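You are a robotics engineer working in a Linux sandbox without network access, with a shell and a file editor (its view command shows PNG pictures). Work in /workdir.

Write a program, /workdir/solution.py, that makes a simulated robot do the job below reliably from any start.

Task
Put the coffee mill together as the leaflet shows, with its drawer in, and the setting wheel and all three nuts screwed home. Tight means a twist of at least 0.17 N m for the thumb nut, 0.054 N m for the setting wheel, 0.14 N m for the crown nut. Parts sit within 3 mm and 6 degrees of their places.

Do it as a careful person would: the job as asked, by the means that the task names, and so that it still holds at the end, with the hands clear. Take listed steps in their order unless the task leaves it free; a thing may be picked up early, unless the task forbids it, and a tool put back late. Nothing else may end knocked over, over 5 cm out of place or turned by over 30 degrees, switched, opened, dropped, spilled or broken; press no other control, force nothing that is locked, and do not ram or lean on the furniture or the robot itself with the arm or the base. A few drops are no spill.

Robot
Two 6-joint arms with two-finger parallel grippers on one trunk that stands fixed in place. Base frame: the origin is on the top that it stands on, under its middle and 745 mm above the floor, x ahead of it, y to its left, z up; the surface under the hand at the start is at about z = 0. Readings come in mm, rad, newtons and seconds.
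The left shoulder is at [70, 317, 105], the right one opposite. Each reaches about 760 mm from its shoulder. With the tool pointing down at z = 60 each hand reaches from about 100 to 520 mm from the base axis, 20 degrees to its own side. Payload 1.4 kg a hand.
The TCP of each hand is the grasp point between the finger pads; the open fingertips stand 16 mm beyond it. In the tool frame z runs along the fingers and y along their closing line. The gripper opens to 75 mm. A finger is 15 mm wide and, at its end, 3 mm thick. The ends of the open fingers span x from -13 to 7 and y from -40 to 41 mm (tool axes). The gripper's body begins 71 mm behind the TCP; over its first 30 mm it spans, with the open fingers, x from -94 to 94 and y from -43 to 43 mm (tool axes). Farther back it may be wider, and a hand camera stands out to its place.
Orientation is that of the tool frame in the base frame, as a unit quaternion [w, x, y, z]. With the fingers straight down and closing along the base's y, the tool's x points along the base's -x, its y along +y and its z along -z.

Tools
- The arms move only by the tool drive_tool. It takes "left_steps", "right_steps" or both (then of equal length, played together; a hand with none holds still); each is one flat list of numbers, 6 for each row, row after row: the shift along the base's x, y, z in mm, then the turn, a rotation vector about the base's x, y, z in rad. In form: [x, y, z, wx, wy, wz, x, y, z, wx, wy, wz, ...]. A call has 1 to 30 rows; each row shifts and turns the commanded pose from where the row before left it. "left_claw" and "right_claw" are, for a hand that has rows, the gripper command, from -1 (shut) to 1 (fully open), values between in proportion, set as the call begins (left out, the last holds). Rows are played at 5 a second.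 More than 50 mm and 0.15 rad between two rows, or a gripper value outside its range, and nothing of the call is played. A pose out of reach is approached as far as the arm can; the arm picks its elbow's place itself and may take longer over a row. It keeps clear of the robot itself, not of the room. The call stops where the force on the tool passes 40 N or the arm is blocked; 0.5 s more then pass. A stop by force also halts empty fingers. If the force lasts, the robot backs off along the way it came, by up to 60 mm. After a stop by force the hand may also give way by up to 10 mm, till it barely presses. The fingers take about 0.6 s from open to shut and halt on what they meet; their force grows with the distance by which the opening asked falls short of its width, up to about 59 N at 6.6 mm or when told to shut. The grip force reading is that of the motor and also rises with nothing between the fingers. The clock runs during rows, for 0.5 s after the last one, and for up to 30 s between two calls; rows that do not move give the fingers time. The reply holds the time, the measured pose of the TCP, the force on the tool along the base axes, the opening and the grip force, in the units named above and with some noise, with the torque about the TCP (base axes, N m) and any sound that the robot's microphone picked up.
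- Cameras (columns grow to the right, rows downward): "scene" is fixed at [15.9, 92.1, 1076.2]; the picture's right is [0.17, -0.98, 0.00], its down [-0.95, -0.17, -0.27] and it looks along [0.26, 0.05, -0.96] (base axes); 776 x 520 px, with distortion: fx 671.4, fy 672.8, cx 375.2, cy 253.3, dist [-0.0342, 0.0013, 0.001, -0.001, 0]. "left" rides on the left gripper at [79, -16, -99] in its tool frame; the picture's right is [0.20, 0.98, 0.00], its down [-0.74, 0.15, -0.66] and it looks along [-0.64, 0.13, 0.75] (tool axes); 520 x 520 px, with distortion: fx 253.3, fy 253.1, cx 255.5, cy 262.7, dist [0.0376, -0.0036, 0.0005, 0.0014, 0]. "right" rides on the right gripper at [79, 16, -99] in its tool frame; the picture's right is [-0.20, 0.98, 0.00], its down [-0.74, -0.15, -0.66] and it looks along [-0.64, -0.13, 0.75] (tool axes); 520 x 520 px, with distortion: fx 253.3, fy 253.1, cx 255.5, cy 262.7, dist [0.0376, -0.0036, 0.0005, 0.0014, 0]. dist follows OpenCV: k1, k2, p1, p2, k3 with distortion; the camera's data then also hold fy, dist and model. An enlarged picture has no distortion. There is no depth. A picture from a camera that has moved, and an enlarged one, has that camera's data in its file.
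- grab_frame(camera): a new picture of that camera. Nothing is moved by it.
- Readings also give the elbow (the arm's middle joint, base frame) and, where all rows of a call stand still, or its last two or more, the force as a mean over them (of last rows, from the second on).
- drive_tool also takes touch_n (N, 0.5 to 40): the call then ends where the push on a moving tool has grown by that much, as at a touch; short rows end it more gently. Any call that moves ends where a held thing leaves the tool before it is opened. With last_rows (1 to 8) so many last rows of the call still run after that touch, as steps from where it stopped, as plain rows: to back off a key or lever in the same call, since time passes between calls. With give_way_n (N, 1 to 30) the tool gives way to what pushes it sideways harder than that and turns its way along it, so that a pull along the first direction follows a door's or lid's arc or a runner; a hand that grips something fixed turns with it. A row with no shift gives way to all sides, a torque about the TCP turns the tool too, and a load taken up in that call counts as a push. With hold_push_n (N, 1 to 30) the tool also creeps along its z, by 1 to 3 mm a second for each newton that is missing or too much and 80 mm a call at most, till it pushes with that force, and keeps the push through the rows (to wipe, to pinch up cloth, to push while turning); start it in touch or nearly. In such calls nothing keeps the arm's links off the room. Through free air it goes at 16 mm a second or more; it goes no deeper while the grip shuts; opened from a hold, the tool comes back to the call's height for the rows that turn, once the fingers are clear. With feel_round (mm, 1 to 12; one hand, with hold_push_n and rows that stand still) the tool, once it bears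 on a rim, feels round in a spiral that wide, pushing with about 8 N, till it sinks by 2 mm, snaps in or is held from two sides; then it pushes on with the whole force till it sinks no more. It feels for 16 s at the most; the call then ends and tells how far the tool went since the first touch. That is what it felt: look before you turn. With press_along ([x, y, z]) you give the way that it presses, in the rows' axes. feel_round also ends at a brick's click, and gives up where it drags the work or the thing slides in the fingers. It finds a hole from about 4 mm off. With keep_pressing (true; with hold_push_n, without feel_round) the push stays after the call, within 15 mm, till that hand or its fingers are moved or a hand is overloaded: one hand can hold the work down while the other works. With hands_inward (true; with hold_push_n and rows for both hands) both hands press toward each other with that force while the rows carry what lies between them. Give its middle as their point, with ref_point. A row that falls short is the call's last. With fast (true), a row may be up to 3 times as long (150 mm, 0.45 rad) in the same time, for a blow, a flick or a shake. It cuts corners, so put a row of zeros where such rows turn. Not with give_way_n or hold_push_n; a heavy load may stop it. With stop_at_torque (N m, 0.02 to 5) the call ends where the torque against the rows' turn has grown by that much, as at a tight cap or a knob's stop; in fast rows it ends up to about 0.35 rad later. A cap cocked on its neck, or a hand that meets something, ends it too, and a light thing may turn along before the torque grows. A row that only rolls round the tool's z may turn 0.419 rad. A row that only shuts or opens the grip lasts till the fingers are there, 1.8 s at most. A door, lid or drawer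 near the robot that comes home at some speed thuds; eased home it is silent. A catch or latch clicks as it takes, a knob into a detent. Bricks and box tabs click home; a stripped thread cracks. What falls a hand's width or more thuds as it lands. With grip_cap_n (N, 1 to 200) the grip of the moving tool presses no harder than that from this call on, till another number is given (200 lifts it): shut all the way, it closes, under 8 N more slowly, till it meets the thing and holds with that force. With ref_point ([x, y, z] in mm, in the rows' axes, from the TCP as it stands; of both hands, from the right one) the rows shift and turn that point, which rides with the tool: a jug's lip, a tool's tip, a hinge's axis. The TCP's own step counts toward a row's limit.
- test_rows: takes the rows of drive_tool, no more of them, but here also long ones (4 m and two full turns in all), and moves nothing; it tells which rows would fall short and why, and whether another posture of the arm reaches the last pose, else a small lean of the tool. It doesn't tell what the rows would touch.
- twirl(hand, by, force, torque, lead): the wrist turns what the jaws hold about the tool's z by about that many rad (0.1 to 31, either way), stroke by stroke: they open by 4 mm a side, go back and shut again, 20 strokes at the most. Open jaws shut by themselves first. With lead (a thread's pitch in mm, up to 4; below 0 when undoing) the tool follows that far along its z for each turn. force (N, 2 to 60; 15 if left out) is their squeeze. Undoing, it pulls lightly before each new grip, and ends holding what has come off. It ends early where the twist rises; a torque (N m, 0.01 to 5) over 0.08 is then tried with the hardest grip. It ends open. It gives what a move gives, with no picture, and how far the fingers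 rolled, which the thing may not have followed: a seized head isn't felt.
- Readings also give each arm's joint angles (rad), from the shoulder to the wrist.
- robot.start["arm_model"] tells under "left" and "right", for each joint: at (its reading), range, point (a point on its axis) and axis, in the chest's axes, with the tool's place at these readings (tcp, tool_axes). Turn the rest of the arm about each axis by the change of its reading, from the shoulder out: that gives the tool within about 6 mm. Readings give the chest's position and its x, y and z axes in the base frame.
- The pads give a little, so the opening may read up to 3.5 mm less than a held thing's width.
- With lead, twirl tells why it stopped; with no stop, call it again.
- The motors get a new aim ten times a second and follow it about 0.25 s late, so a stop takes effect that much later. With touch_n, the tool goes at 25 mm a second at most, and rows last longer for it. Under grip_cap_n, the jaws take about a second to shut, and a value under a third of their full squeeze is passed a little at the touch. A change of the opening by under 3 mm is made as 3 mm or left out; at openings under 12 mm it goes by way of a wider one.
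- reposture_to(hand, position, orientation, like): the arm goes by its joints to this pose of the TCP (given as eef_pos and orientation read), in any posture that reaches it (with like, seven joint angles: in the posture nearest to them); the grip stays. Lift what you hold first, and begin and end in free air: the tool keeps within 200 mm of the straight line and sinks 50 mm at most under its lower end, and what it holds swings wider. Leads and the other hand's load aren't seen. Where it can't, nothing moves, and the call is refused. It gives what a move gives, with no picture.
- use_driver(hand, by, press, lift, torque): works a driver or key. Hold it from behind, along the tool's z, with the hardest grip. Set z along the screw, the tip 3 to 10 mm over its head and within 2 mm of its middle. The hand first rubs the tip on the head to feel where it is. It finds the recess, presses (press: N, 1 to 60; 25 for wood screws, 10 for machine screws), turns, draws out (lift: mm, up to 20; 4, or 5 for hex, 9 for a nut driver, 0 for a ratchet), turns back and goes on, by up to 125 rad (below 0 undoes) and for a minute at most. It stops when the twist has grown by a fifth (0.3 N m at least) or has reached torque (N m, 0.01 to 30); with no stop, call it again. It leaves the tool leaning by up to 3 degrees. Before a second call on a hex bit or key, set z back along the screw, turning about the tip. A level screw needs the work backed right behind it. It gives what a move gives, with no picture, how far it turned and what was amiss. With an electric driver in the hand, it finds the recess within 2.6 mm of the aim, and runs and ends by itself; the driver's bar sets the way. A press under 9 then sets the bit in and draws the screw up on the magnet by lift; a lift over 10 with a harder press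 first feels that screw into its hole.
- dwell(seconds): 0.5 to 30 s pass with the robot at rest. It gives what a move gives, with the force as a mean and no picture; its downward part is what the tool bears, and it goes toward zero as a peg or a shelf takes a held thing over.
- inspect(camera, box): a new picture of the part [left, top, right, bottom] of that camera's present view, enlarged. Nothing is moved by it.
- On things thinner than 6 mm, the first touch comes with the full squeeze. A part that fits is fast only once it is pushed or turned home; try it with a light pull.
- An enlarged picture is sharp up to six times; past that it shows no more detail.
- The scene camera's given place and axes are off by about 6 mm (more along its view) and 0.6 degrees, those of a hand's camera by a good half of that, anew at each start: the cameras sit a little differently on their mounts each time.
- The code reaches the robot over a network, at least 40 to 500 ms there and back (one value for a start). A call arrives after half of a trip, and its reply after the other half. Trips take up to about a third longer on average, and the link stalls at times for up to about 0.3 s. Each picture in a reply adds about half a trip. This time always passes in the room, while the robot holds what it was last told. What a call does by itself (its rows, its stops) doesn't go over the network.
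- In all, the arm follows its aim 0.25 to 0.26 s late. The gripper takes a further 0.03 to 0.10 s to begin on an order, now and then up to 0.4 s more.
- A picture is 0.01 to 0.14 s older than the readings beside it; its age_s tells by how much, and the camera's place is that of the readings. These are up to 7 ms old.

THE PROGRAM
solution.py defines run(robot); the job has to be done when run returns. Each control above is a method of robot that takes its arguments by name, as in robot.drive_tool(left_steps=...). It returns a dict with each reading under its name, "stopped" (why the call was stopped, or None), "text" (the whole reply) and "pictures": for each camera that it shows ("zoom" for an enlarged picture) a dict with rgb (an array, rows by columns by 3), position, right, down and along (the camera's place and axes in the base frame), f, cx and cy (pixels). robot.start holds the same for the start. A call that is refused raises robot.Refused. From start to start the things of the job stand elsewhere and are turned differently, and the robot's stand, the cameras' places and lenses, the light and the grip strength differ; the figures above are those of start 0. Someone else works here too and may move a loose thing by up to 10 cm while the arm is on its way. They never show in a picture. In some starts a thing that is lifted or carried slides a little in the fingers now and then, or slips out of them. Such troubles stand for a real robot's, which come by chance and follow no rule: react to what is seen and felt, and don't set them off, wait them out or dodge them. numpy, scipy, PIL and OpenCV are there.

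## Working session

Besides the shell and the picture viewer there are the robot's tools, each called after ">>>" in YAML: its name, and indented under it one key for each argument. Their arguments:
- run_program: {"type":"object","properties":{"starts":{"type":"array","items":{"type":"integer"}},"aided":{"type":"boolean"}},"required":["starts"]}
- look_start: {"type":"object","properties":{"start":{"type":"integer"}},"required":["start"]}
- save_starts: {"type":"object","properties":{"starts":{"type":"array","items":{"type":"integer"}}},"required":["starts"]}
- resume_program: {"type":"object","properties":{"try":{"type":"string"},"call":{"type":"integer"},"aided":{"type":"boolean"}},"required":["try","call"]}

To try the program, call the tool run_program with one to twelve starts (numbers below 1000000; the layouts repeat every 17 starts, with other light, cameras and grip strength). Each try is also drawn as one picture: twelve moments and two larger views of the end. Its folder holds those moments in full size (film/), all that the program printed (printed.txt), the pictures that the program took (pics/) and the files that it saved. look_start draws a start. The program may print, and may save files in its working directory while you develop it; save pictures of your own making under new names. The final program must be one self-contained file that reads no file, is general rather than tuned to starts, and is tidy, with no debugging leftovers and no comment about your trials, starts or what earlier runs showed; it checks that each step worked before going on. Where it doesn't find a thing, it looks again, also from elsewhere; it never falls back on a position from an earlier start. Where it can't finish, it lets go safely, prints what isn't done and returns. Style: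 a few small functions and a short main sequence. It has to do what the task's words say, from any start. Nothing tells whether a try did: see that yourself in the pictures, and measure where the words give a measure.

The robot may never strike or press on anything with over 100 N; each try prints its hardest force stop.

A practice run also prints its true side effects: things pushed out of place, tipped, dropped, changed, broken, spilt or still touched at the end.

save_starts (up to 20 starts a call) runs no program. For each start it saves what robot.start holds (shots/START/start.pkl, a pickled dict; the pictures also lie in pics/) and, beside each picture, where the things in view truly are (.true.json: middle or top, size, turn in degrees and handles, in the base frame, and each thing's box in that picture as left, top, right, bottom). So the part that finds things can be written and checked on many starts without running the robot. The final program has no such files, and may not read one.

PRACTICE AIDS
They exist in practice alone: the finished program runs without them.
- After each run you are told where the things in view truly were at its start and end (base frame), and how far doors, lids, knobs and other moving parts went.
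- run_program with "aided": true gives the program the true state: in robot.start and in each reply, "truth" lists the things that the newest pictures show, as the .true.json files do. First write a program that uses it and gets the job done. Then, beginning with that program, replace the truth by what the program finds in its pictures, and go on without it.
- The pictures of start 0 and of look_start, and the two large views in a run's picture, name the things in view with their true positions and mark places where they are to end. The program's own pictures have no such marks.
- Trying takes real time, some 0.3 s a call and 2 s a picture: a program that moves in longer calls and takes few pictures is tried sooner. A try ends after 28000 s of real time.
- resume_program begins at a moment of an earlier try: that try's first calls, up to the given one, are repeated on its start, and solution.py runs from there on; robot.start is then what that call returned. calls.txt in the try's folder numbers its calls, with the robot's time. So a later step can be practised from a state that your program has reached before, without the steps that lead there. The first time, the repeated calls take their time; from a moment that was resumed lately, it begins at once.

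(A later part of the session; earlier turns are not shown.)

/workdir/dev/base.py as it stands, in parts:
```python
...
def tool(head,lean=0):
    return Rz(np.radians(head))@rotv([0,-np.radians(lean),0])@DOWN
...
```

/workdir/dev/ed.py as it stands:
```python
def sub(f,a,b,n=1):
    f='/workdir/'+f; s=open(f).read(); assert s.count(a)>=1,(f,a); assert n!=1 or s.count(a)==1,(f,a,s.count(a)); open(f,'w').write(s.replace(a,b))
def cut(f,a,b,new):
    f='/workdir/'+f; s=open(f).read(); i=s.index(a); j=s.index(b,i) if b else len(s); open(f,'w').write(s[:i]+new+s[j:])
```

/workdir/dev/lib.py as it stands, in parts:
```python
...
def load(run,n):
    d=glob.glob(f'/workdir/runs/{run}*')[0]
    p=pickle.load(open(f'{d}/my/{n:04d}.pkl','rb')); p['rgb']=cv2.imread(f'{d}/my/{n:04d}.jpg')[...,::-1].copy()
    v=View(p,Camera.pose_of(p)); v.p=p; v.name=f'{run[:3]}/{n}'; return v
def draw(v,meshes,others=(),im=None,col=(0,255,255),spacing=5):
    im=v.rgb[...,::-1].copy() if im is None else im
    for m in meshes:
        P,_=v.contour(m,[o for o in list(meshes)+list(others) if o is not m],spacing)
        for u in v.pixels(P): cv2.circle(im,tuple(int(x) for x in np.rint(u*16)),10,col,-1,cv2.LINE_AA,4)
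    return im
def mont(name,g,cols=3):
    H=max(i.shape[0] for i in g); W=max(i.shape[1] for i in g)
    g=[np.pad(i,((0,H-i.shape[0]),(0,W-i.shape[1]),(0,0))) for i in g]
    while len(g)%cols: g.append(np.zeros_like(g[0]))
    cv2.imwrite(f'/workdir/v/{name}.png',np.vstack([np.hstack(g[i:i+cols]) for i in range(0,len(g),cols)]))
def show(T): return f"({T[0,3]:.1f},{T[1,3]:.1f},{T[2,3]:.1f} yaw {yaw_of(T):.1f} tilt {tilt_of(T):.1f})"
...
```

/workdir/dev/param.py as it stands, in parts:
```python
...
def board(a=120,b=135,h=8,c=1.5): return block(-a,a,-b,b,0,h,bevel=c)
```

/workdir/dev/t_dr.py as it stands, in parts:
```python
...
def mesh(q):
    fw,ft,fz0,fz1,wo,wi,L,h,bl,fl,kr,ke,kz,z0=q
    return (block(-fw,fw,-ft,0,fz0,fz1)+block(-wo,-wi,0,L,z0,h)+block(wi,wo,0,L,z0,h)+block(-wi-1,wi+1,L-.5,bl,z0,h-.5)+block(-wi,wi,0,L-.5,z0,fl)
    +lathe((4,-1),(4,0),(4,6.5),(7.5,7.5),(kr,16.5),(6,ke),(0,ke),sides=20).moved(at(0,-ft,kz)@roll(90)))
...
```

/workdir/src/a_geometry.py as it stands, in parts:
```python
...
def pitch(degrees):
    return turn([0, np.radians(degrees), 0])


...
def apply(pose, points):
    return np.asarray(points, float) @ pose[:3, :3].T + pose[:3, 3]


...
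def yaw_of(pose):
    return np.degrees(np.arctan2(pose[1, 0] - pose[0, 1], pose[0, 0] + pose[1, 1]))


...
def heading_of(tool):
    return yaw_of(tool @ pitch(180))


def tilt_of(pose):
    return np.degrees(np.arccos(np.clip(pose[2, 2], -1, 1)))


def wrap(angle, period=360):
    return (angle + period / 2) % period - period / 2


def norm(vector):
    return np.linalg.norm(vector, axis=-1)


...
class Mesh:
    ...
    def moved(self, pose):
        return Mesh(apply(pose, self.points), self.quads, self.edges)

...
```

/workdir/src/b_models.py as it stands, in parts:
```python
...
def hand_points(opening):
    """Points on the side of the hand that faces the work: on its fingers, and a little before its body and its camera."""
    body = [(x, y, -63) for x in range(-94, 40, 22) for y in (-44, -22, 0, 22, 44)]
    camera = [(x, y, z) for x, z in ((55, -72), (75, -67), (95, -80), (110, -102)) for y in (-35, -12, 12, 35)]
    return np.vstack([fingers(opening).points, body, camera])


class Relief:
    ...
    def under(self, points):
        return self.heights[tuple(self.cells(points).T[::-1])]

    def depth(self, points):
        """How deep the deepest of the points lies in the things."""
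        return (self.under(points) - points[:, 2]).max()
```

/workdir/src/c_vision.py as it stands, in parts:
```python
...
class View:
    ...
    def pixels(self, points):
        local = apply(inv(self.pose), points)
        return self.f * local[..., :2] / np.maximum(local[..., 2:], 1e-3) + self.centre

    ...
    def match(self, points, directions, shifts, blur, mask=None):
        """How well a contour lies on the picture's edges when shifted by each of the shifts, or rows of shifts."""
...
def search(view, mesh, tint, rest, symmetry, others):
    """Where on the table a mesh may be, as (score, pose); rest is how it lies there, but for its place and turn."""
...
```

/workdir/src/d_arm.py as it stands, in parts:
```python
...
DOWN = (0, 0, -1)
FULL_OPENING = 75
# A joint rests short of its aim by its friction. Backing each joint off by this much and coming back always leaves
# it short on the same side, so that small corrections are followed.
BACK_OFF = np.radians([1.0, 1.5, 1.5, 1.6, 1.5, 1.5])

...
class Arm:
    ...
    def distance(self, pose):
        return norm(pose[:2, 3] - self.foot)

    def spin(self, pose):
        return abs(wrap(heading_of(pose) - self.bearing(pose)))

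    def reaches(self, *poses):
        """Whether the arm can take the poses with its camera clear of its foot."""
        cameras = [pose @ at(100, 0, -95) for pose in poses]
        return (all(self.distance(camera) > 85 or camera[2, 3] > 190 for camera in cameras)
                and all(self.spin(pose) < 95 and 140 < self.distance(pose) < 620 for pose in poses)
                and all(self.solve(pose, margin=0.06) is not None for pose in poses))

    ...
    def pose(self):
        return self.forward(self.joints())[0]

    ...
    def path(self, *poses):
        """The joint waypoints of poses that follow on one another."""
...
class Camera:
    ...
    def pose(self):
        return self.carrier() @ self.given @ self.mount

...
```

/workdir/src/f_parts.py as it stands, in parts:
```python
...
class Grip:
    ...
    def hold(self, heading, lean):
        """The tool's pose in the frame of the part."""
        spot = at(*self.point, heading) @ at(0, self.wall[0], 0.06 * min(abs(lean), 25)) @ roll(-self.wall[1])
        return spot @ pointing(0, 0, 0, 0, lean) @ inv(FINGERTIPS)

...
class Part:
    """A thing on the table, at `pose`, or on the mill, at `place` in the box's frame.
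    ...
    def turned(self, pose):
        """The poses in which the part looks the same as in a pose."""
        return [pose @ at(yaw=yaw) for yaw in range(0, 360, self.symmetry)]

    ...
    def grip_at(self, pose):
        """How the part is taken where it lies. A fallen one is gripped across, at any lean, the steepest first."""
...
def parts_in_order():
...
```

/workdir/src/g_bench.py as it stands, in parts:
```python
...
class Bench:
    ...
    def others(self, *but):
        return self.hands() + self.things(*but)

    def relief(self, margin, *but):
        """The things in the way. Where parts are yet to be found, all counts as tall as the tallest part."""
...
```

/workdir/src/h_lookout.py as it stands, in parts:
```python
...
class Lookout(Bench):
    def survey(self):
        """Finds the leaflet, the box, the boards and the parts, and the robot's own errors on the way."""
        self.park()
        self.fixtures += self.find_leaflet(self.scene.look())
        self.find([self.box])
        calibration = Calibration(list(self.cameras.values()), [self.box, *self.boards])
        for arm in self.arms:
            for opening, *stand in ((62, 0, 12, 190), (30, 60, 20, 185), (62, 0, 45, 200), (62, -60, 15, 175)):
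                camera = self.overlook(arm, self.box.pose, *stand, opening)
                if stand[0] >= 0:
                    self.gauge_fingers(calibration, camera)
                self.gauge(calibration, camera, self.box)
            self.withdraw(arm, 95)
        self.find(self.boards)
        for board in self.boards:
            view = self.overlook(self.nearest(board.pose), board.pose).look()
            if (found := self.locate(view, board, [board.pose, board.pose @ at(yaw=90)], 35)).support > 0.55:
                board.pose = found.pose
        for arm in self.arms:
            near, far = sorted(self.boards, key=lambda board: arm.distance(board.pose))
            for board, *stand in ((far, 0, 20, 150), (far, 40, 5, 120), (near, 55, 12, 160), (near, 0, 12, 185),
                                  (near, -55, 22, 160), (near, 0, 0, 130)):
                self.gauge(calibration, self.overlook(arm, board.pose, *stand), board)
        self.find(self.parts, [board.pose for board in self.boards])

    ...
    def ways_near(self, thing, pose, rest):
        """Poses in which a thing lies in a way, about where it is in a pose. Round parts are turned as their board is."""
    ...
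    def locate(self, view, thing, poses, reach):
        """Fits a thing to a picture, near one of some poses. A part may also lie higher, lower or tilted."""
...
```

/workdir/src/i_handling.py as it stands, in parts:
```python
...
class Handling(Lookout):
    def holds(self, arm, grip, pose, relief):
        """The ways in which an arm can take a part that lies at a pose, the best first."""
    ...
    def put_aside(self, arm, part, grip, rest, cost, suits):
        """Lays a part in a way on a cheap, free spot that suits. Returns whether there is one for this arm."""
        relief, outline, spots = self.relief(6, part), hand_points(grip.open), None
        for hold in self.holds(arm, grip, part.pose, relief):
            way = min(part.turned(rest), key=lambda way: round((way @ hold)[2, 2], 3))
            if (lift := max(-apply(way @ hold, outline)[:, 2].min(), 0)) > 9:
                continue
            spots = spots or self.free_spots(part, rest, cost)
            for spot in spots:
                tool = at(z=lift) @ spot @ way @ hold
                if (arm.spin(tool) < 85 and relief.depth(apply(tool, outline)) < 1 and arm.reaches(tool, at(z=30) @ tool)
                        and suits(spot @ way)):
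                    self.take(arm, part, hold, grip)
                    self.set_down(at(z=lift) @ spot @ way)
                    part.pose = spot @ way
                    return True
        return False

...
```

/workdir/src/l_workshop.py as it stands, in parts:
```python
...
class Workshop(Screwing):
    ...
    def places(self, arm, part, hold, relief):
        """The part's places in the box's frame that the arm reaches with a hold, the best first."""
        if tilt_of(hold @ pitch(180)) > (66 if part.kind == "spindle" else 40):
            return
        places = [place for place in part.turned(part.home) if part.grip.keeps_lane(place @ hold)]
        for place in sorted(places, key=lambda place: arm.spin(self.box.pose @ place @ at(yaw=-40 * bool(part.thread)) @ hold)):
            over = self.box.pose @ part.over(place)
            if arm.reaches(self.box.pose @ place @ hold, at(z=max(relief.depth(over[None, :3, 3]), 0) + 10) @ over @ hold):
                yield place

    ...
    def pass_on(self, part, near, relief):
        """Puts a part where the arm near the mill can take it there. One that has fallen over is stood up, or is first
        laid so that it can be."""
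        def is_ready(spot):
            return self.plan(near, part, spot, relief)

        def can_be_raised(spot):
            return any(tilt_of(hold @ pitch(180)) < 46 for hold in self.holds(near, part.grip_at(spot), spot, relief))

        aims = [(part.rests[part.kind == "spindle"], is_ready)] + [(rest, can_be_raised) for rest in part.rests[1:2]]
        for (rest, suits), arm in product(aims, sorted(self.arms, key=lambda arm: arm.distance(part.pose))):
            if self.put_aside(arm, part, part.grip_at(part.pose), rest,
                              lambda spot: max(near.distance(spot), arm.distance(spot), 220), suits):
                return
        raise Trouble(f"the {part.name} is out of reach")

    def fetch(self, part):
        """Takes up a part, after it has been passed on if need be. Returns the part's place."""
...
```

```bash
cd /workdir && cat > /tmp/t1.py <<'E'
import os; os.environ['OPENBLAS_NUM_THREADS']='1'
import sys,re; sys.path.insert(0,'/workdir/dev')
from lib import *
import lib
def state(run,tag):
    w,n=pickle.load(open(glob.glob(f'/workdir/runs/{run}*')[0]+f'/state_{tag}.pkl','rb'))
    for p,q in zip(w.parts+[w.box]+w.boards,parts_in_order()+[Part('box','box')]+[Part('board','board')]*2): p.__dict__.update({k:v for k,v in q.__dict__.items() if k not in('pose','place','mate','origin')})
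    return w,n
def view(run,n):
    v=load(run,n); v.pose=pickle.load(open(glob.glob(f'/workdir/runs/{run}*')[0]+f'/my/{n:04d}.pose','rb')); return v
if __name__=='__main__':
  for s in range(136,148):
    run=f'051_start{s}'; w,n=state(run,'cal')
    L=[re.search(r'board \[([\d, ]+)\] \(([-\d.]+),([-\d.]+),[-\d.]+ yaw ([-\d.]+)',l) for l in open(f'runs/{run}/out.txt') if 'found' in l and 'board' in l and 'NOT' not in l]
    for p in w.parts: p.pose=None
    o=''
    for k in (0,1):
        T=at(float(L[k][2]),float(L[k][3]),0,float(L[k][4])); v=view(run,int(L[k+2][1])); w.link.readings.update(v.p['read']); b=w.boards[k]; fin=b.pose
        for first in (T,T@at(yaw=90)):
            g=w.locate(v,b,[first,first@at(yaw=90)],35); o+=f' | {g.support:.2f} {gap(fin,g.pose)[:2].round()} {wrap(yaw_of(g.pose)-yaw_of(fin),180):.0f}'
    print(s,o,flush=True)
E
cp /tmp/t1.py dev/off.py; python /tmp/t1.py
```

```text
136  | 0.89 [46.  0.] -0 | 0.89 [46.  0.] -0 | 0.83 [-1.  0.] -0 | 0.81 [-1.  0.] -0
137  | 0.88 [2. 0.] 0 | 0.87 [2. 0.] 0 | 0.86 [107.  -9.] -0 | 0.85 [107.  -9.] -0
138  | 0.83 [7. 6.] -0 | 0.81 [5. 4.] 0 | 0.90 [ 1. -1.] -0 | 0.89 [ 1. -1.] -0
139  | 0.81 [6. 2.] 0 | 0.72 [3. 0.] 0 | 0.89 [-0. -0.] -0 | 0.89 [-0. -0.] -0
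140  | 0.90 [ 2. -1.] 0 | 0.89 [ 2. -1.] 0 | 0.86 [5. 4.] 0 | 0.75 [4. 3.] -0
141  | 0.87 [ 3. -1.] 0 | 0.88 [ 3. -1.] 0 | 0.83 [6. 7.] 0 | 0.83 [6. 7.] 0
142  | 0.91 [ 1. -0.] 0 | 0.91 [ 1. -0.] -0 | 0.87 [11. 99.] -1 | 0.86 [11. 99.] -1
143  | 0.88 [3. 1.] 0 | 0.89 [3. 1.] 0 | 0.83 [5. 5.] 0 | 0.85 [5. 5.] 0
144  | 0.91 [3. 1.] -0 | 0.92 [3. 1.] -0 | 0.89 [0. 2.] 0 | 0.88 [0. 2.] 0
145  | 0.88 [ 0. -1.] 0 | 0.89 [ 0. -1.] 0 | 0.76 [-17.   7.] 90 | 0.76 [-18.   6.] -90
146  | 0.68 [3. 6.] -0 | 0.68 [3. 6.] -0 | 0.83 [ 2. -0.] -0 | 0.83 [ 2. -0.] -0
147  | 0.79 [3. 0.] -0 | 0.78 [3. 0.] -0 | 0.86 [ 2. -2.] 0 | 0.85 [ 2. -2.] 0
```

```bash
cd /workdir && cat > /tmp/t2.py <<'E'
import sys,time; sys.path.insert(0,'/workdir/dev')
from off import *
for s in map(int,sys.argv[1:]):
    run=f'051_start{s}'; w,n=state(run,'cal')
    for l in open(f'runs/{run}/out.txt'):
        if 'cal [' in l: break
        m=re.match(r'\[(\d+).*  found (.*?) \[',l)
        if not m: continue
        p=next((p for p in w.parts if p.name==m[2]),None)
        if not p or len(p.rests)<2: continue
        v=view(run,int(m[1])); w.link.readings.update(v.p['read']); t=time.time()
        if not v.holds(v.pixels(p.pose[:3,3])): continue
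        G=[w.locate(v,p,w.ways_near(p,p.pose,r),20) for r in p.rests]
        e=[(g.support-.5)*g.seen for g in G]
        print(s,p.name,' '.join(f'{g.support:.2f}/{g.seen}={x:.0f}' for g,x in zip(G,e)),'BAD' if np.argmax(e) else '',f'{time.time()-t:.0f}s',flush=True)
E
(python /tmp/t2.py 136 138 140 > /tmp/a.txt &  python /tmp/t2.py 142 144 146 > /tmp/b.txt; wait); cat /tmp/a.txt /tmp/b.txt
```

```text
136 burr ring 0.79/435=127 0.52/441=8 0.54/316=13  10s
136 first pillar 0.91/128=53 0.59/114=10  3s
136 second pillar 0.94/123=54 0.48/105=-2  3s
136 first thumb nut 0.82/157=50 0.41/140=-12 0.53/243=7  4s
136 second thumb nut 0.84/152=52 0.30/147=-29 0.54/237=10  4s
136 setting wheel 0.85/190=66 0.55/191=10  4s
136 crank 0.82/381=120 0.38/356=-44 0.36/349=-49  11s
136 crown nut 0.76/156=40 0.44/140=-9 0.60/165=16  9s
138 burr ring 0.82/423=135 0.46/411=-18 0.54/302=11  10s
138 first pillar 0.88/122=46 0.55/110=6  3s
138 second pillar 0.93/117=50 0.59/110=9  3s
138 first thumb nut 0.80/153=45 0.30/159=-32 0.41/234=-20  5s
138 setting wheel 0.80/209=64 0.40/160=-15  5s
138 crank 0.75/350=86 0.41/310=-29 0.42/305=-23  9s
138 crown nut 0.74/171=41 0.41/145=-14 0.41/179=-17  9s
138 second thumb nut 0.90/142=57 0.52/144=4 0.53/218=7  5s
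140 burr ring 0.79/429=126 0.55/433=21 0.54/310=12  10s
140 spindle 0.69/250=47 0.35/218=-33  4s
140 first pillar 0.93/118=51 0.60/111=11  3s
140 second pillar 0.90/124=49 0.58/120=10  3s
140 first thumb nut 0.83/158=52 0.38/207=-25 0.51/240=1  5s
140 second thumb nut 0.90/94=38 0.26/129=-31 0.59/142=13  4s
140 setting wheel 0.85/208=73 0.34/171=-27  5s
140 crank 0.82/373=121 0.35/340=-52 0.49/338=-4  11s
140 crown nut 0.84/172=59 0.49/143=-2 0.50/178=-1  10s
142 burr ring 0.83/383=128 0.55/302=14 0.63/284=36  8s
142 spindle 0.72/276=62 0.31/181=-34  6s
142 first pillar 0.90/116=47 0.61/110=12  2s
142 first thumb nut 0.80/155=46 0.32/142=-26 0.51/241=1  4s
142 second thumb nut 0.83/95=32 0.40/97=-9 0.58/139=11  3s
142 setting wheel 0.75/215=54 0.39/187=-20  5s
142 crank 0.79/361=106 0.39/320=-34 0.44/333=-20  9s
142 crown nut 0.73/173=40 0.42/145=-12 0.48/175=-4  9s
142 second pillar 0.90/137=55 0.54/123=5  4s
144 burr ring 0.79/431=124 0.53/429=13 0.52/309=6  10s
144 spindle 0.69/260=49 0.33/217=-36  5s
144 first pillar 0.80/124=37 0.58/109=8  3s
144 second pillar 0.88/119=45 0.59/111=10  3s
144 first thumb nut 0.81/157=49 0.31/138=-26 0.45/241=-13  5s
144 setting wheel 0.82/211=67 0.35/161=-25  5s
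144 crank 0.81/362=113 0.36/322=-44 0.34/305=-48  9s
144 crown nut 0.78/172=49 0.46/147=-6 0.48/168=-3  9s
144 second thumb nut 0.92/148=62 0.56/146=8 0.53/222=8  5s
146 burr ring 0.81/443=138 0.48/435=-10 0.59/318=30  10s
146 first pillar 0.89/124=48 0.53/122=4  3s
146 second pillar 0.92/117=49 0.51/102=1  3s
146 first thumb nut 0.84/158=53 0.27/143=-33 0.54/244=9  5s
146 setting wheel 0.80/212=64 0.41/188=-16  5s
146 crank 0.82/382=122 0.35/340=-51 0.38/380=-44  11s
146 crown nut 0.77/177=47 0.40/146=-14 0.45/173=-8  10s
146 second thumb nut 0.92/148=62 0.51/150=2 0.56/231=14  5s
```

```bash
cd /workdir && cat > /tmp/t3.py <<'E'
import sys,time; sys.path.insert(0,'/workdir/dev')
from off import *
run='051_start145'; w,n=state(run,'cal')
for p in w.parts: p.pose=None
v=view(run,45); b=w.boards[1]; T=at(340.2,450.9,0,93.3); g=[]
for n in (43,44,45):
  try: v=view(run,n); w.link.readings.update(v.p['read']); print(n,v.size,v.f)
  except Exception as e: continue
  for T0 in (T,T@at(yaw=90)):
    r=w.locate(v,b,[T0],35); print(show(r.pose),r.support,r.seen); g.append(draw(v,[b.mesh.moved(r.pose)],w.others(b)))
mont('out',g,4)
E
python /tmp/t3.py
```

```text
43 [520 520] 426.8
(337.7,440.9,0.1 yaw 96.7 tilt 0.0) 0.8484106063842773 28
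(351.2,458.1,0.0 yaw -173.6 tilt 0.0) 0.8200046276224071 29
45 [520 520] 261.6
(348.2,464.9,0.0 yaw 92.8 tilt 0.0) 0.7350615892023178 271
(328.5,459.2,0.0 yaw -177.5 tilt 0.0) 0.7649419061068831 232
```

View /workdir/v/out.png

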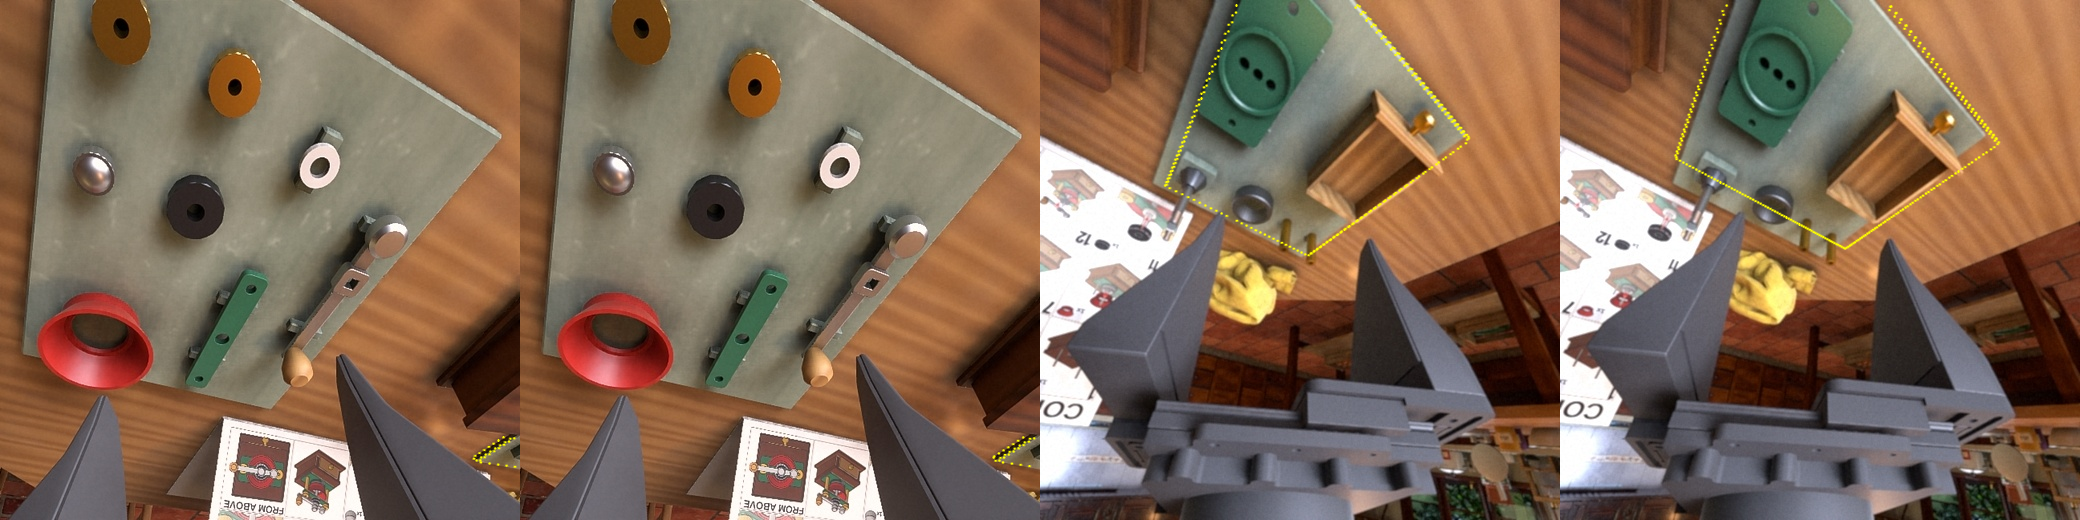

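```bash
cd /workdir && python - <<'E'
import sys; sys.path.insert(0,'/workdir/dev')
from ed import *
sub('src/h_lookout.py','''            if (found := self.locate(view, board, [board.pose, board.pose @ at(yaw=90)], 35)).support > 0.55:
                board.pose = found.pose
''','''            same, turned = (self.locate(view, board, [board.pose @ at(yaw=yaw)], 35) for yaw in (0, 90))
            if (found := turned if turned.support > same.support + 0.1 else same).support > 0.55:
                board.pose = found.pose
''')
E
cat > /tmp/t4.py <<'E'
import sys,time; sys.path.insert(0,'/workdir/dev')
from off import *
rng=np.random.default_rng(int(sys.argv[2]))
PREV={'burr ring':'burr_seat','spindle':'burr_ring','hopper':'spindle','first pillar':'hopper','first thumb nut':'bridge','thrust washer':'second_thumb_nut','setting wheel':'thrust_washer','crank':'setting_wheel','crown nut':'crank'}
def lean(T): return round(np.degrees(np.arcsin(T[:3,2]@at(yaw=heading_of(T))[:3,0])))
for name,tag in PREV.items():
    w,n=state(f'051_start{sys.argv[1]}',tag); p=next(p for p in w.parts if p.name==name); first=p.pose
    b=min(w.boards,key=lambda b:norm(b.pose[:2,3]-first[:2,3])); first=at(*first[:3,3],yaw_of(b.pose)) if p.symmetry==ROUND else first
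    log=[]
    def take(arm,part,hold,grip): w.hold=hold; w.a=arm; log.append(f'{arm.side[0]} take[l{lean(part.pose@hold)} s{arm.spin(part.pose@hold):.0f} r{arm.distance(part.pose@hold):.0f}]')
    def set_down(spot): log.append(f'put[({spot[0,3]:.0f},{spot[1,3]:.0f},{spot[2,3]:.0f}) t{tilt_of(spot):.0f} l{lean(spot@w.hold)} s{w.a.spin(spot@w.hold):.0f}]')
    w.take,w.set_down=take,set_down
    for rest in [None]+p.rests[1:]*2:
        if rest is None: p.pose=first
        else:
            R=w.relief(5,p)
            while True:
                T=at(*(first[:2,3]*.6+w.box.pose[:2,3]*.4+rng.uniform(-110,110,2)),0,rng.uniform(0,360))@rest; u=R.under(apply(T,p.mesh.points))
                if u.max()<12 and u.max()==u.min(): break
            p.pose=at(z=u.max())@T
        log.clear(); t=time.time(); s=show(p.pose)
        try: pl=w.fetch(p); T=w.box.pose@pl@w.hold; log.append(f'mill[l{lean(T)} s{w.a.spin(T):.0f}]')
        except Trouble as e: log.append('FAIL '+str(e))
        print(name[-6:],s,*log,f'{time.time()-t:.0f}s',flush=True)
E
(python /tmp/t4.py 138 1 > /tmp/a.txt 2>&1 &  python /tmp/t4.py 146 2 > /tmp/b.txt 2>&1; wait); cat /tmp/a.txt /tmp/b.txt | sed 's/\.[0-9]//g'
```

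```text
Still running in the background as job /tmp/bash_jobs.1000/50ff17c112f1 (pid 11281).
```

```bash
cat /tmp/a.txt /tmp/b.txt | sed 's/\.[0-9]//g'
```

```text
r ring (397,468,8 yaw 96 tilt 0) l take[l12 s21 r377] mill[l12 s37] 0s
r ring (345,423,34 yaw 51 tilt 90) l take[l0 s27 r325] put[(120,165,26) t90 l0 s78] l take[l-40 s76 r152] put[(120,90,0) t0 l50 s16] l take[l12 s14 r218] mill[l12 s37] 2s
r ring (441,283,20 yaw 0 tilt 180) l take[l40 s5 r376] put[(120,450,26) t90 l-50 s53] l take[l45 s58 r150] put[(120,435,1) t0 l-45 s81] l take[l12 s36 r147] mill[l12 s37] 19s
r ring (414,304,26 yaw -162 tilt 90) l take[l45 s18 r335] put[(120,435,1) t0 l-45 s51] l take[l12 s36 r147] mill[l12 s37] 1s
r ring (238,380,28 yaw 0 tilt 180) l take[l40 s42 r192] put[(120,450,26) t90 l-50 s53] l take[l45 s58 r150] put[(120,435,1) t0 l-45 s51] l take[l12 s36 r147] mill[l12 s37] 68s
pindle (411,394,22 yaw 96 tilt 0) l take[l15 s9 r362] mill[l15 s23] 0s
pindle (313,343,24 yaw 109 tilt 98) l take[l-33 s88 r254] mill[l65 s24] 0s
pindle (340,199,16 yaw 145 tilt 98) l take[l-2 s18 r256] put[(120,120,16) t98 l-2 s85] l take[l-33 s92 r180] mill[l65 s24] 1s
hopper (444,-171,7 yaw 92 tilt 0) r take[l13 s12 r396] mill[l13 s35] 0s
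pillar (397,525,7 yaw 96 tilt 0) l take[l15 s2 r404] mill[l15 s15] 0s
pillar (277,306,7 yaw -89 tilt 90) FAIL the first pillar is out of reach 427s
r ring (319,462,11 yaw 87 tilt 0) l take[l12 s5 r306] mill[l12 s42] 0s
r ring (236,269,26 yaw -66 tilt 90) l take[l0 s53 r188] put[(120,165,26) t90 l0 s78] l take[l-40 s76 r152] put[(195,240,0) t0 l50 s56] l take[l12 s36 r147] mill[l12 s42] 2s
r ring (220,216,20 yaw 0 tilt 180) l take[l-35 s35 r187] put[(180,225,26) t90 l55 s60] l take[l-40 s55 r153] put[(195,240,0) t0 l50 s56] l take[l12 s36 r147] mill[l12 s42] 3s
r ring (264,245,26 yaw 124 tilt 90) l take[l45 s44 r197] put[(180,225,1) t0 l-45 s30] l take[l12 s58 r141] mill[l12 s42] 1s
r ring (331,227,20 yaw 0 tilt 180) l take[l-35 s81 r282] put[(180,225,26) t90 l55 s60] l take[l-40 s55 r153] put[(195,240,0) t0 l50 s56] l take[l12 s36 r147] mill[l12 s42] 3s
pindle (319,385,27 yaw 87 tilt 0) l take[l15 s9 r272] mill[l15 s19] 0s
pindle (291,288,16 yaw -49 tilt 98) l take[l2 s39 r266] put[(120,180,16) t98 l2 s68] l take[l-33 s66 r147] mill[l65 s19] 1s
pindle (360,267,16 yaw -110 tilt 98) l take[l-2 s84 r294] put[(120,120,16) t98 l-2 s85] l take[l-33 s92 r180] mill[l65 s19] 1s
hopper (332,-199,9 yaw 92 tilt 0) r take[l13 s8 r283] mill[l14 s23] 0s
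pillar (330,520,8 yaw 87 tilt 0) l take[l15 s12 r348] mill[l15 s11] 0s
pillar (207,247,7 yaw -107 tilt 90) FAIL the first pillar is out of reach 163s
pillar (223,278,7 yaw -142 tilt 90) l take[l-5 s56 r140] put[(120,105,7) t90 l-5 s51] l take[l30 s53 r174] put[(120,150,6) t0 l-60 s78] l take[l15 s38 r160] mill[l15 s11] 13s
mb nut (151,-178,9 yaw 92 tilt 0) l take[l20 s9 r484] mill[l20 s41] 0s
mb nut (99,-81,12 yaw 175 tilt 90) r take[l0 s86 r221] put[(210,-315,12) t90 l0 s56] l take[l45 s17 r619] put[(180,210,7) t0 l-45 s64] l take[l20 s37 r148] mill[l20 s41] 7s
mb nut (80,-115,12 yaw 0 tilt 180) r take[l45 s52 r182] put[(210,-315,15) t90 l-45 s54] l take[l45 s17 r619] put[(180,210,7) t0 l-45 s64] l take[l20 s37 r148] mill[l20 s41] 6s
mb nut (259,-156,22 yaw 20 tilt 90) r take[l0 s15 r255] put[(120,15,12) t90 l0 s40] l take[l45 s19 r277] put[(180,210,7) t0 l-45 s64] l take[l20 s37 r148] mill[l20 s41] 2s
mb nut (293,-82,22 yaw 0 tilt 180) r take[l45 s42 r314] put[(210,-315,15) t90 l-45 s54] l take[l45 s17 r619] put[(180,210,7) t0 l-45 s64] l take[l20 s37 r148] mill[l20 s41] 6s
washer (163,-117,17 yaw 92 tilt 0) l take[l15 s64 r429] mill[l15 s3] 0s
 wheel (216,-170,9 yaw 92 tilt 0) l take[l20 s14 r493] mill[l20 s48] 0s
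 wheel (127,-90,27 yaw 131 tilt 90) r take[l0 s58 r224] put[(360,15,17) t90 l0 s43] l take[l45 s48 r405] put[(180,210,9) t0 l-45 s64] l take[l20 s37 r148] mill[l20 s48] 2s
 wheel (231,-174,27 yaw 53 tilt 90) r take[l0 s17 r220] put[(360,15,17) t90 l0 s43] l take[l45 s48 r405] put[(180,210,9) t0 l-45 s64] l take[l20 s37 r148] mill[l20 s48] 2s
crank (214,-50,17 yaw 2 tilt 0) l take[l20 s69 r383] mill[l20 s43] 0s
crank (251,-42,22 yaw -32 tilt 90) r take[l0 s19 r311] put[(135,240,12) t90 l0 s84] l take[l45 s73 r142] put[(255,255,0) t0 l-45 s76] l take[l20 s17 r198] mill[l20 s43] 6s
crank (117,94,12 yaw -118 tilt 90) FAIL the crank is out of reach 0s
crank (296,-79,22 yaw -11 tilt 90) r take[l0 s48 r355] put[(135,240,12) t90 l0 s84] l take[l45 s73 r142] put[(255,255,0) t0 l-45 s76] l take[l20 s17 r198] mill[l20 s43] 7s
crank (324,-51,22 yaw -129 tilt 90) r take[l-35 s74 r295] put[(240,225,0) t0 l55 s54] l take[l20 s53 r194] mill[l20 s43] 1s
wn nut (219,-230,9 yaw 92 tilt 0) l take[l25 s14 r550] mill[l25 s48] 0s
wn nut (197,-58,21 yaw 31 tilt 90) r take[l35 s29 r281] put[(360,15,11) t90 l35 s43] l take[l45 s48 r404] put[(120,150,7) t0 l-45 s79] l take[l20 s39 r160] mill[l20 s48] 2s
wn nut (221,-82,27 yaw -134 tilt 160) r take[l25 s8 r265] put[(210,-315,15) t90 l-45 s84] r take[l-40 s89 r150] put[(120,150,5) t0 l50 s83] l take[l20 s39 r160] mill[l20 s48] 3s
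wn nut (151,-126,21 yaw -155 tilt 90) r take[l0 s39 r191] put[(210,-315,11) t90 l0 s57] l take[l45 s17 r619] put[(120,150,7) t0 l-45 s79] l take[l20 s39 r160] mill[l20 s48] 16s
wn nut (329,-55,27 yaw -94 tilt 160) r take[l25 s44 r359] put[(210,-315,15) t90 l-45 s84] r take[l-40 s89 r150] put[(120,150,5) t0 l50 s83] l take[l20 s39 r160] mill[l20 s48] 3s
```

```bash
cd /workdir && kill -- -$(cat /tmp/bash_jobs.1000/50ff17c112f1/pid); python - <<'E'
import sys; sys.path.insert(0,'/workdir/dev')
from ed import *
sub('src/a_geometry.py','''def tilt_of(pose):''','''def lean_of(tool):
    return np.degrees(np.arctan2(-tool[2, 0], -tool[2, 2]))


def tilt_of(pose):''')
sub('src/i_handling.py','''            if (lift := max(-apply(way @ hold, outline)[:, 2].min(), 0)) > 9:
                continue
''','''            lift = max(-apply(way @ hold, outline)[:, 2].min(), 0)
            if lift > 9 or not LEANS[0] < lean_of(way @ hold) < LEANS[1]:
                continue
''')
sub('src/d_arm.py','''FULL_OPENING = 75
''','''FULL_OPENING = 75
# How far back and out a hand can lean near the table (degrees).
LEANS = -46, 51
''')
f='src/l_workshop.py'
sub(f,'''any(tilt_of(hold @ pitch(180)) < 46 for''','''any(LEANS[0] < lean_of(hold) < LEANS[1] for''')
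sub(f,'''        if tilt_of(hold @ pitch(180)) > (66 if part.kind == "spindle" else 40):''','''        if abs(lean_of(hold)) > (66 if part.kind == "spindle" else 38):''')
sub(f,'''lambda spot: max(near.distance(spot), arm.distance(spot), 220), suits)''','''lambda spot: max(abs(near.distance(spot) - 250), abs(arm.distance(spot) - 250)), suits)''')
E
(timeout 500 python /tmp/t4.py 138 1 > /tmp/a.txt 2>&1 &  timeout 500 python /tmp/t4.py 146 2 > /tmp/b.txt 2>&1; wait); cat /tmp/a.txt /tmp/b.txt | sed 's/\.[0-9]//g; s/take//g; s/ tilt / t/' | grep -v " t0)"
```

```text
r ring (345,423,34 yaw 51 t90) l [l0 s27 r325] put[(135,540,26) t90 l0 s74] l [l-40 s73 r257] put[(120,60,0) t0 l50 s14] l [l12 s14 r247] mill[l12 s37] 2s
r ring (441,283,20 yaw 0 t180) l [l-40 s84 r383] put[(135,540,26) t90 l50 s76] l [l-40 s73 r257] put[(120,60,0) t0 l50 s14] l [l12 s14 r247] mill[l12 s37] 2s
r ring (414,304,26 yaw -162 t90) l [l45 s18 r335] put[(120,540,1) t0 l-45 s72] l [l12 s14 r247] mill[l12 s37] 1s
r ring (238,380,28 yaw 0 t180) l [l-40 s68 r199] put[(135,540,26) t90 l50 s76] l [l-40 s73 r257] put[(120,60,0) t0 l50 s14] l [l12 s14 r247] mill[l12 s37] 2s
pindle (313,343,24 yaw 109 t98) l [l-33 s88 r254] mill[l65 s24] 0s
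pindle (340,199,16 yaw 145 t98) l [l-2 s18 r256] put[(135,555,16) t98 l-2 s83] l [l-38 s95 r256] mill[l60 s24] 4s
pillar (277,306,7 yaw -89 t90) l [l0 s81 r221] put[(135,540,7) t90 l0 s69] l [l-40 s67 r266] put[(135,60,0) t0 l50 s18] l [l15 s13 r250] mill[l15 s15] 2s
pillar (294,355,15 yaw -6 t90) l [l0 s17 r280] put[(135,540,7) t90 l0 s69] l [l-40 s67 r266] put[(135,60,0) t0 l50 s18] l [l15 s13 r250] mill[l15 s15] 2s
mb nut (264,-131,20 yaw -135 t90) r [l45 s5 r251] put[(180,-45,7) t0 l-45 s83] l [l20 s11 r363] mill[l20 s46] 1s
mb nut (160,-40,12 yaw 0 t180) r [l45 s7 r272] put[(180,-225,15) t90 l-45 s62] l [l45 s48 r529] put[(135,540,7) t0 l-45 s75] l [l20 s13 r249] mill[l20 s46] 7s
mb nut (165,-15,12 yaw -53 t90) r [l0 s58 r300] put[(180,-15,12) t90 l0 s38] r [l45 s39 r298] put[(180,-45,7) t0 l-45 s83] l [l20 s11 r363] mill[l20 s46] 3s
mb nut (263,-44,20 yaw 0 t180) r [l45 s10 r320] put[(180,-225,15) t90 l-45 s62] l [l45 s48 r529] put[(135,540,7) t0 l-45 s75] l [l20 s13 r249] mill[l20 s46] 6s
 wheel (363,-111,25 yaw -71 t90) r [l45 s79 r355] put[(180,-45,9) t0 l-45 s83] l [l20 s11 r363] mill[l20 s54] 1s
 wheel (379,39,17 yaw 169 t90) FAIL the setting wheel is out of reach 0s
crank (349,101,12 yaw 101 t90) l [l-5 s33 r325] put[(120,540,12) t90 l-5 s59] l [l-40 s57 r192] put[(135,540,0) t0 l50 s78] l [l20 s18 r249] mill[l20 s37] 2s
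crank (402,-49,20 yaw 173 t90) FAIL the crank is out of reach 0s
crank (373,-68,20 yaw -62 t90) r [l45 s2 r351] put[(120,0,0) t0 l-45 s73] l [l20 s11 r304] mill[l20 s37] 1s
crank (342,-43,20 yaw 142 t90) r [l45 s1 r342] put[(165,-75,0) t0 l-45 s80] l [l20 s46 r388] mill[l20 s37] 1s
wn nut (193,-131,11 yaw 151 t90) r [l45 s84 r213] put[(180,-45,7) t0 l-45 s83] l [l20 s11 r363] mill[l20 s53] 1s
wn nut (351,-45,25 yaw 155 t160) FAIL the crown nut is out of reach 0s
wn nut (382,-49,19 yaw -68 t90) r [l45 s76 r405] put[(180,-45,7) t0 l-45 s83] l [l20 s11 r363] mill[l20 s53] 1s
wn nut (267,-69,25 yaw 70 t160) FAIL the crown nut is out of reach 0s
r ring (236,269,26 yaw -66 t90) l [l0 s53 r188] put[(315,240,26) t90 l0 s70] l [l-40 s69 r269] put[(300,225,0) t0 l50 s18] l [l12 s13 r251] mill[l12 s42] 3s
r ring (220,216,20 yaw 0 t180) l [l-40 s35 r187] put[(195,240,26) t90 l50 s52] l [l-40 s48 r162] put[(300,225,0) t0 l50 s13] l [l12 s13 r251] mill[l12 s42] 11s
r ring (264,245,26 yaw 124 t90) l [l45 s44 r197] put[(240,225,1) t0 l-45 s51] l [l12 s23 r194] mill[l12 s42] 1s
r ring (331,227,20 yaw 0 t180) l [l45 s8 r274] put[(285,285,26) t90 l-45 s57] l [l45 s61 r215] put[(240,225,1) t0 l-45 s51] l [l12 s23 r194] mill[l12 s42] 3s
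pindle (291,288,16 yaw -49 t98) l [l2 s39 r266] put[(300,225,16) t98 l2 s67] l [l-33 s66 r268] mill[l65 s19] 1s
pindle (360,267,16 yaw -110 t98) l [l-2 s84 r294] put[(315,225,16) t98 l-2 s83] l [l-33 s95 r256] mill[l65 s19] 3s
pillar (207,247,7 yaw -107 t90) l [l20 s74 r163] put[(285,315,7) t90 l20 s56] l [l-40 s54 r250] put[(300,225,0) t0 l50 s18] l [l15 s13 r250] mill[l15 s11] 5s
pillar (223,278,7 yaw -142 t90) l [l-5 s56 r140] put[(300,225,7) t90 l-5 s20] l [l45 s21 r207] put[(300,225,0) t0 l-45 s75] l [l15 s13 r250] mill[l15 s11] 6s
mb nut (99,-81,12 yaw 175 t90) r [l0 s86 r221] put[(210,-315,12) t90 l0 s56] l [l45 s17 r619] put[(300,210,7) t0 l-45 s79] l [l20 s10 r254] mill[l20 s41] 7s
mb nut (80,-115,12 yaw 0 t180) r [l45 s52 r182] put[(210,-315,15) t90 l-45 s54] l [l45 s17 r619] put[(300,210,7) t0 l-45 s79] l [l20 s10 r254] mill[l20 s41] 6s
mb nut (259,-156,22 yaw 20 t90) r [l0 s15 r255] put[(120,15,12) t90 l0 s40] l [l45 s19 r277] put[(300,210,7) t0 l-45 s79] l [l20 s10 r254] mill[l20 s41] 2s
mb nut (293,-82,22 yaw 0 t180) r [l45 s42 r314] put[(210,-315,15) t90 l-45 s54] l [l45 s17 r619] put[(300,210,7) t0 l-45 s79] l [l20 s10 r254] mill[l20 s41] 6s
 wheel (127,-90,27 yaw 131 t90) r [l0 s58 r224] put[(360,15,17) t90 l0 s43] l [l45 s48 r405] put[(300,210,9) t0 l-45 s79] l [l20 s10 r254] mill[l20 s48] 2s
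 wheel (231,-174,27 yaw 53 t90) r [l0 s17 r220] put[(360,15,17) t90 l0 s43] l [l45 s48 r405] put[(300,210,9) t0 l-45 s79] l [l20 s10 r254] mill[l20 s48] 2s
crank (251,-42,22 yaw -32 t90) r [l0 s19 r311] put[(135,240,12) t90 l0 s84] l [l45 s73 r142] put[(255,255,0) t0 l-45 s76] l [l20 s17 r198] mill[l20 s43] 3s
crank (117,94,12 yaw -118 t90) FAIL the crank is out of reach 0s
crank (296,-79,22 yaw -11 t90) r [l0 s48 r355] put[(135,240,12) t90 l0 s84] l [l45 s73 r142] put[(255,255,0) t0 l-45 s76] l [l20 s17 r198] mill[l20 s43] 4s
crank (324,-51,22 yaw -129 t90) r [l-40 s74 r295] put[(285,210,0) t0 l50 s31] l [l20 s22 r240] mill[l20 s43] 1s
wn nut (197,-58,21 yaw 31 t90) r [l35 s29 r281] put[(360,15,11) t90 l35 s43] l [l45 s48 r404] put[(300,210,7) t0 l-45 s79] l [l20 s10 r254] mill[l20 s48] 2s
wn nut (221,-82,27 yaw -134 t160) r [l25 s8 r265] put[(210,-315,15) t90 l-45 s84] r [l-40 s89 r150] put[(120,150,5) t0 l50 s83] l [l20 s39 r160] mill[l20 s48] 3s
wn nut (151,-126,21 yaw -155 t90) r [l0 s39 r191] put[(210,-315,11) t90 l0 s57] l [l45 s17 r619] put[(300,210,7) t0 l-45 s79] l [l20 s10 r254] mill[l20 s48] 15s
wn nut (329,-55,27 yaw -94 t160) r [l25 s44 r359] put[(210,-315,15) t90 l-45 s84] r [l-40 s89 r150] put[(120,150,5) t0 l50 s83] l [l20 s39 r160] mill[l20 s48] 3s
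```

```bash
cd /workdir && cat > /tmp/t5.py <<'E'
import sys,time; sys.path.insert(0,'/workdir/dev')
from off import *
for tag,name,x,y,yaw,k in (('crank','crown nut',267,-69,70,2),('crank','crown nut',351,-45,155,2),('thrust_washer','setting wheel',379,39,169,1),('setting_wheel','crank',402,-49,173,1)):
    w,n=state('051_start138',tag); p=next(p for p in w.parts if p.name==name); R=w.relief(6,p)
    T=at(x,y,0,0)@p.rests[k]; T=at(x,y,0,yaw-yaw_of(T))@p.rests[k]; p.pose=T=at(z=R.under(T[None,:3,3])[0])@T; g=p.grip_at(T); print(show(T),g.headings,show(w.box.pose))
    for a in w.arms:
        for h in g.headings:
            print(a.side,h,[(round(lean_of(T@g.hold(h,l))),round(a.spin(T@g.hold(h,l))),round(R.depth(apply(T@g.hold(h,l),hand_points(g.open)))),int(a.reaches(T@g.hold(h,l),at(z=45)@T@g.hold(h,l)))) for l in range(-180,180,20) if (T@g.hold(h,l))[2,2]<-.7])
E
python /tmp/t5.py
```

```text
(267.0,-69.0,25.1 yaw 70.0 tilt 160.0) [0, 180] (260.4,105.5,-0.9 yaw -81.0 tilt 0.1)
left 0 [(20, 131, -3, 0), (40, 131, -2, 0), (-40, 130, 158, 0), (-20, 130, 121, 0), (0, 130, 87, 0)]
left 180 [(-20, 49, -3, 0), (0, 49, 83, 1), (20, 50, 112, 1), (40, 50, 148, 1), (-40, 49, -3, 0)]
right 0 [(20, 22, -3, 1), (40, 22, -2, 1), (-40, 21, 158, 0), (-20, 21, 121, 0), (0, 22, 87, 1)]
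right 180 [(-20, 158, -3, 0), (0, 158, 83, 0), (20, 158, 112, 0), (40, 159, 148, 0), (-40, 158, -3, 0)]
(351.0,-45.0,25.1 yaw 155.0 tilt 160.0) [0, 180] (260.4,105.5,-0.9 yaw -81.0 tilt 0.1)
left 0 [(20, 155, -3, 0), (40, 155, -2, 0), (-40, 155, 152, 0), (-20, 155, 124, 0), (0, 155, 87, 0)]
left 180 [(-20, 25, -3, 0), (0, 25, 70, 0), (20, 25, 112, 1), (40, 25, 148, 1), (-40, 25, -3, 0)]
right 0 [(20, 114, -3, 0), (40, 114, -2, 0), (-40, 112, 152, 0), (-20, 113, 124, 0), (0, 113, 87, 0)]
right 180 [(-20, 66, -3, 0), (0, 66, 70, 1), (20, 67, 112, 1), (40, 67, 148, 1), (-40, 66, -3, 0)]
(379.0,39.0,17.0 yaw 169.0 tilt 90.0) [0, 180] (259.7,105.2,-0.5 yaw -80.9 tilt 0.1)
left 0 [(-30, 151, 128, 0), (-10, 151, 64, 0), (10, 151, 6, 0), (30, 152, -3, 0)]
left 180 [(-30, 28, -2, 0), (-10, 28, 9, 0), (10, 29, 52, 1), (30, 29, 113, 1)]
right 0 [(-30, 121, 128, 0), (-10, 121, 64, 0), (10, 122, 6, 0), (30, 122, -3, 0)]
right 180 [(-30, 58, -2, 0), (-10, 58, 9, 0), (10, 58, 52, 1), (30, 59, 113, 1)]
(402.0,-49.0,20.2 yaw 173.0 tilt 90.0) [90, 270] (262.3,103.8,-1.1 yaw -81.0 tilt 0.5)
left 90 [(-30, 47, -6, 0), (-10, 47, -6, 0), (10, 48, 28, 1), (30, 48, 62, 1)]
left 270 [(-30, 132, 76, 0), (-10, 132, 36, 0), (10, 132, 3, 0), (30, 133, -6, 0)]
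right 90 [(-30, 143, -6, 0), (-10, 144, -6, 0), (10, 144, 28, 0), (30, 144, 62, 0)]
right 270 [(-30, 36, 76, 0), (-10, 36, 36, 0), (10, 36, 3, 1), (30, 37, -6, 1)]
```

```bash
cd /workdir && cat > /tmp/t6.py <<'E'
import sys,time; sys.path.insert(0,'/workdir/dev')
from off import *
g=[]
for run,tag in (('051_start138','setting_wheel'),('051_start146','setting_wheel')):
    w,n=state(run,tag); H=w.relief(6).heights[100:560,300:560]
    g.append(cv2.applyColorMap(np.uint8(np.clip(np.sqrt(np.maximum(H,0))*16,0,255)),cv2.COLORMAP_JET)[::-1])
    print([(p.name,show(p.pose)) for p in w.parts if p.pose is not None])
mont('out',g,2)
E
python /tmp/t6.py
```

```text
[('crank', '(326.2,-23.3,15.3 yaw 2.2 tilt 0.0)'), ('crown nut', '(329.9,-201.7,8.2 yaw -3.3 tilt 0.0)')]
[('crank', '(214.9,-50.9,17.0 yaw 2.2 tilt 0.0)'), ('crown nut', '(219.1,-230.0,9.2 yaw -0.6 tilt 0.0)')]
```

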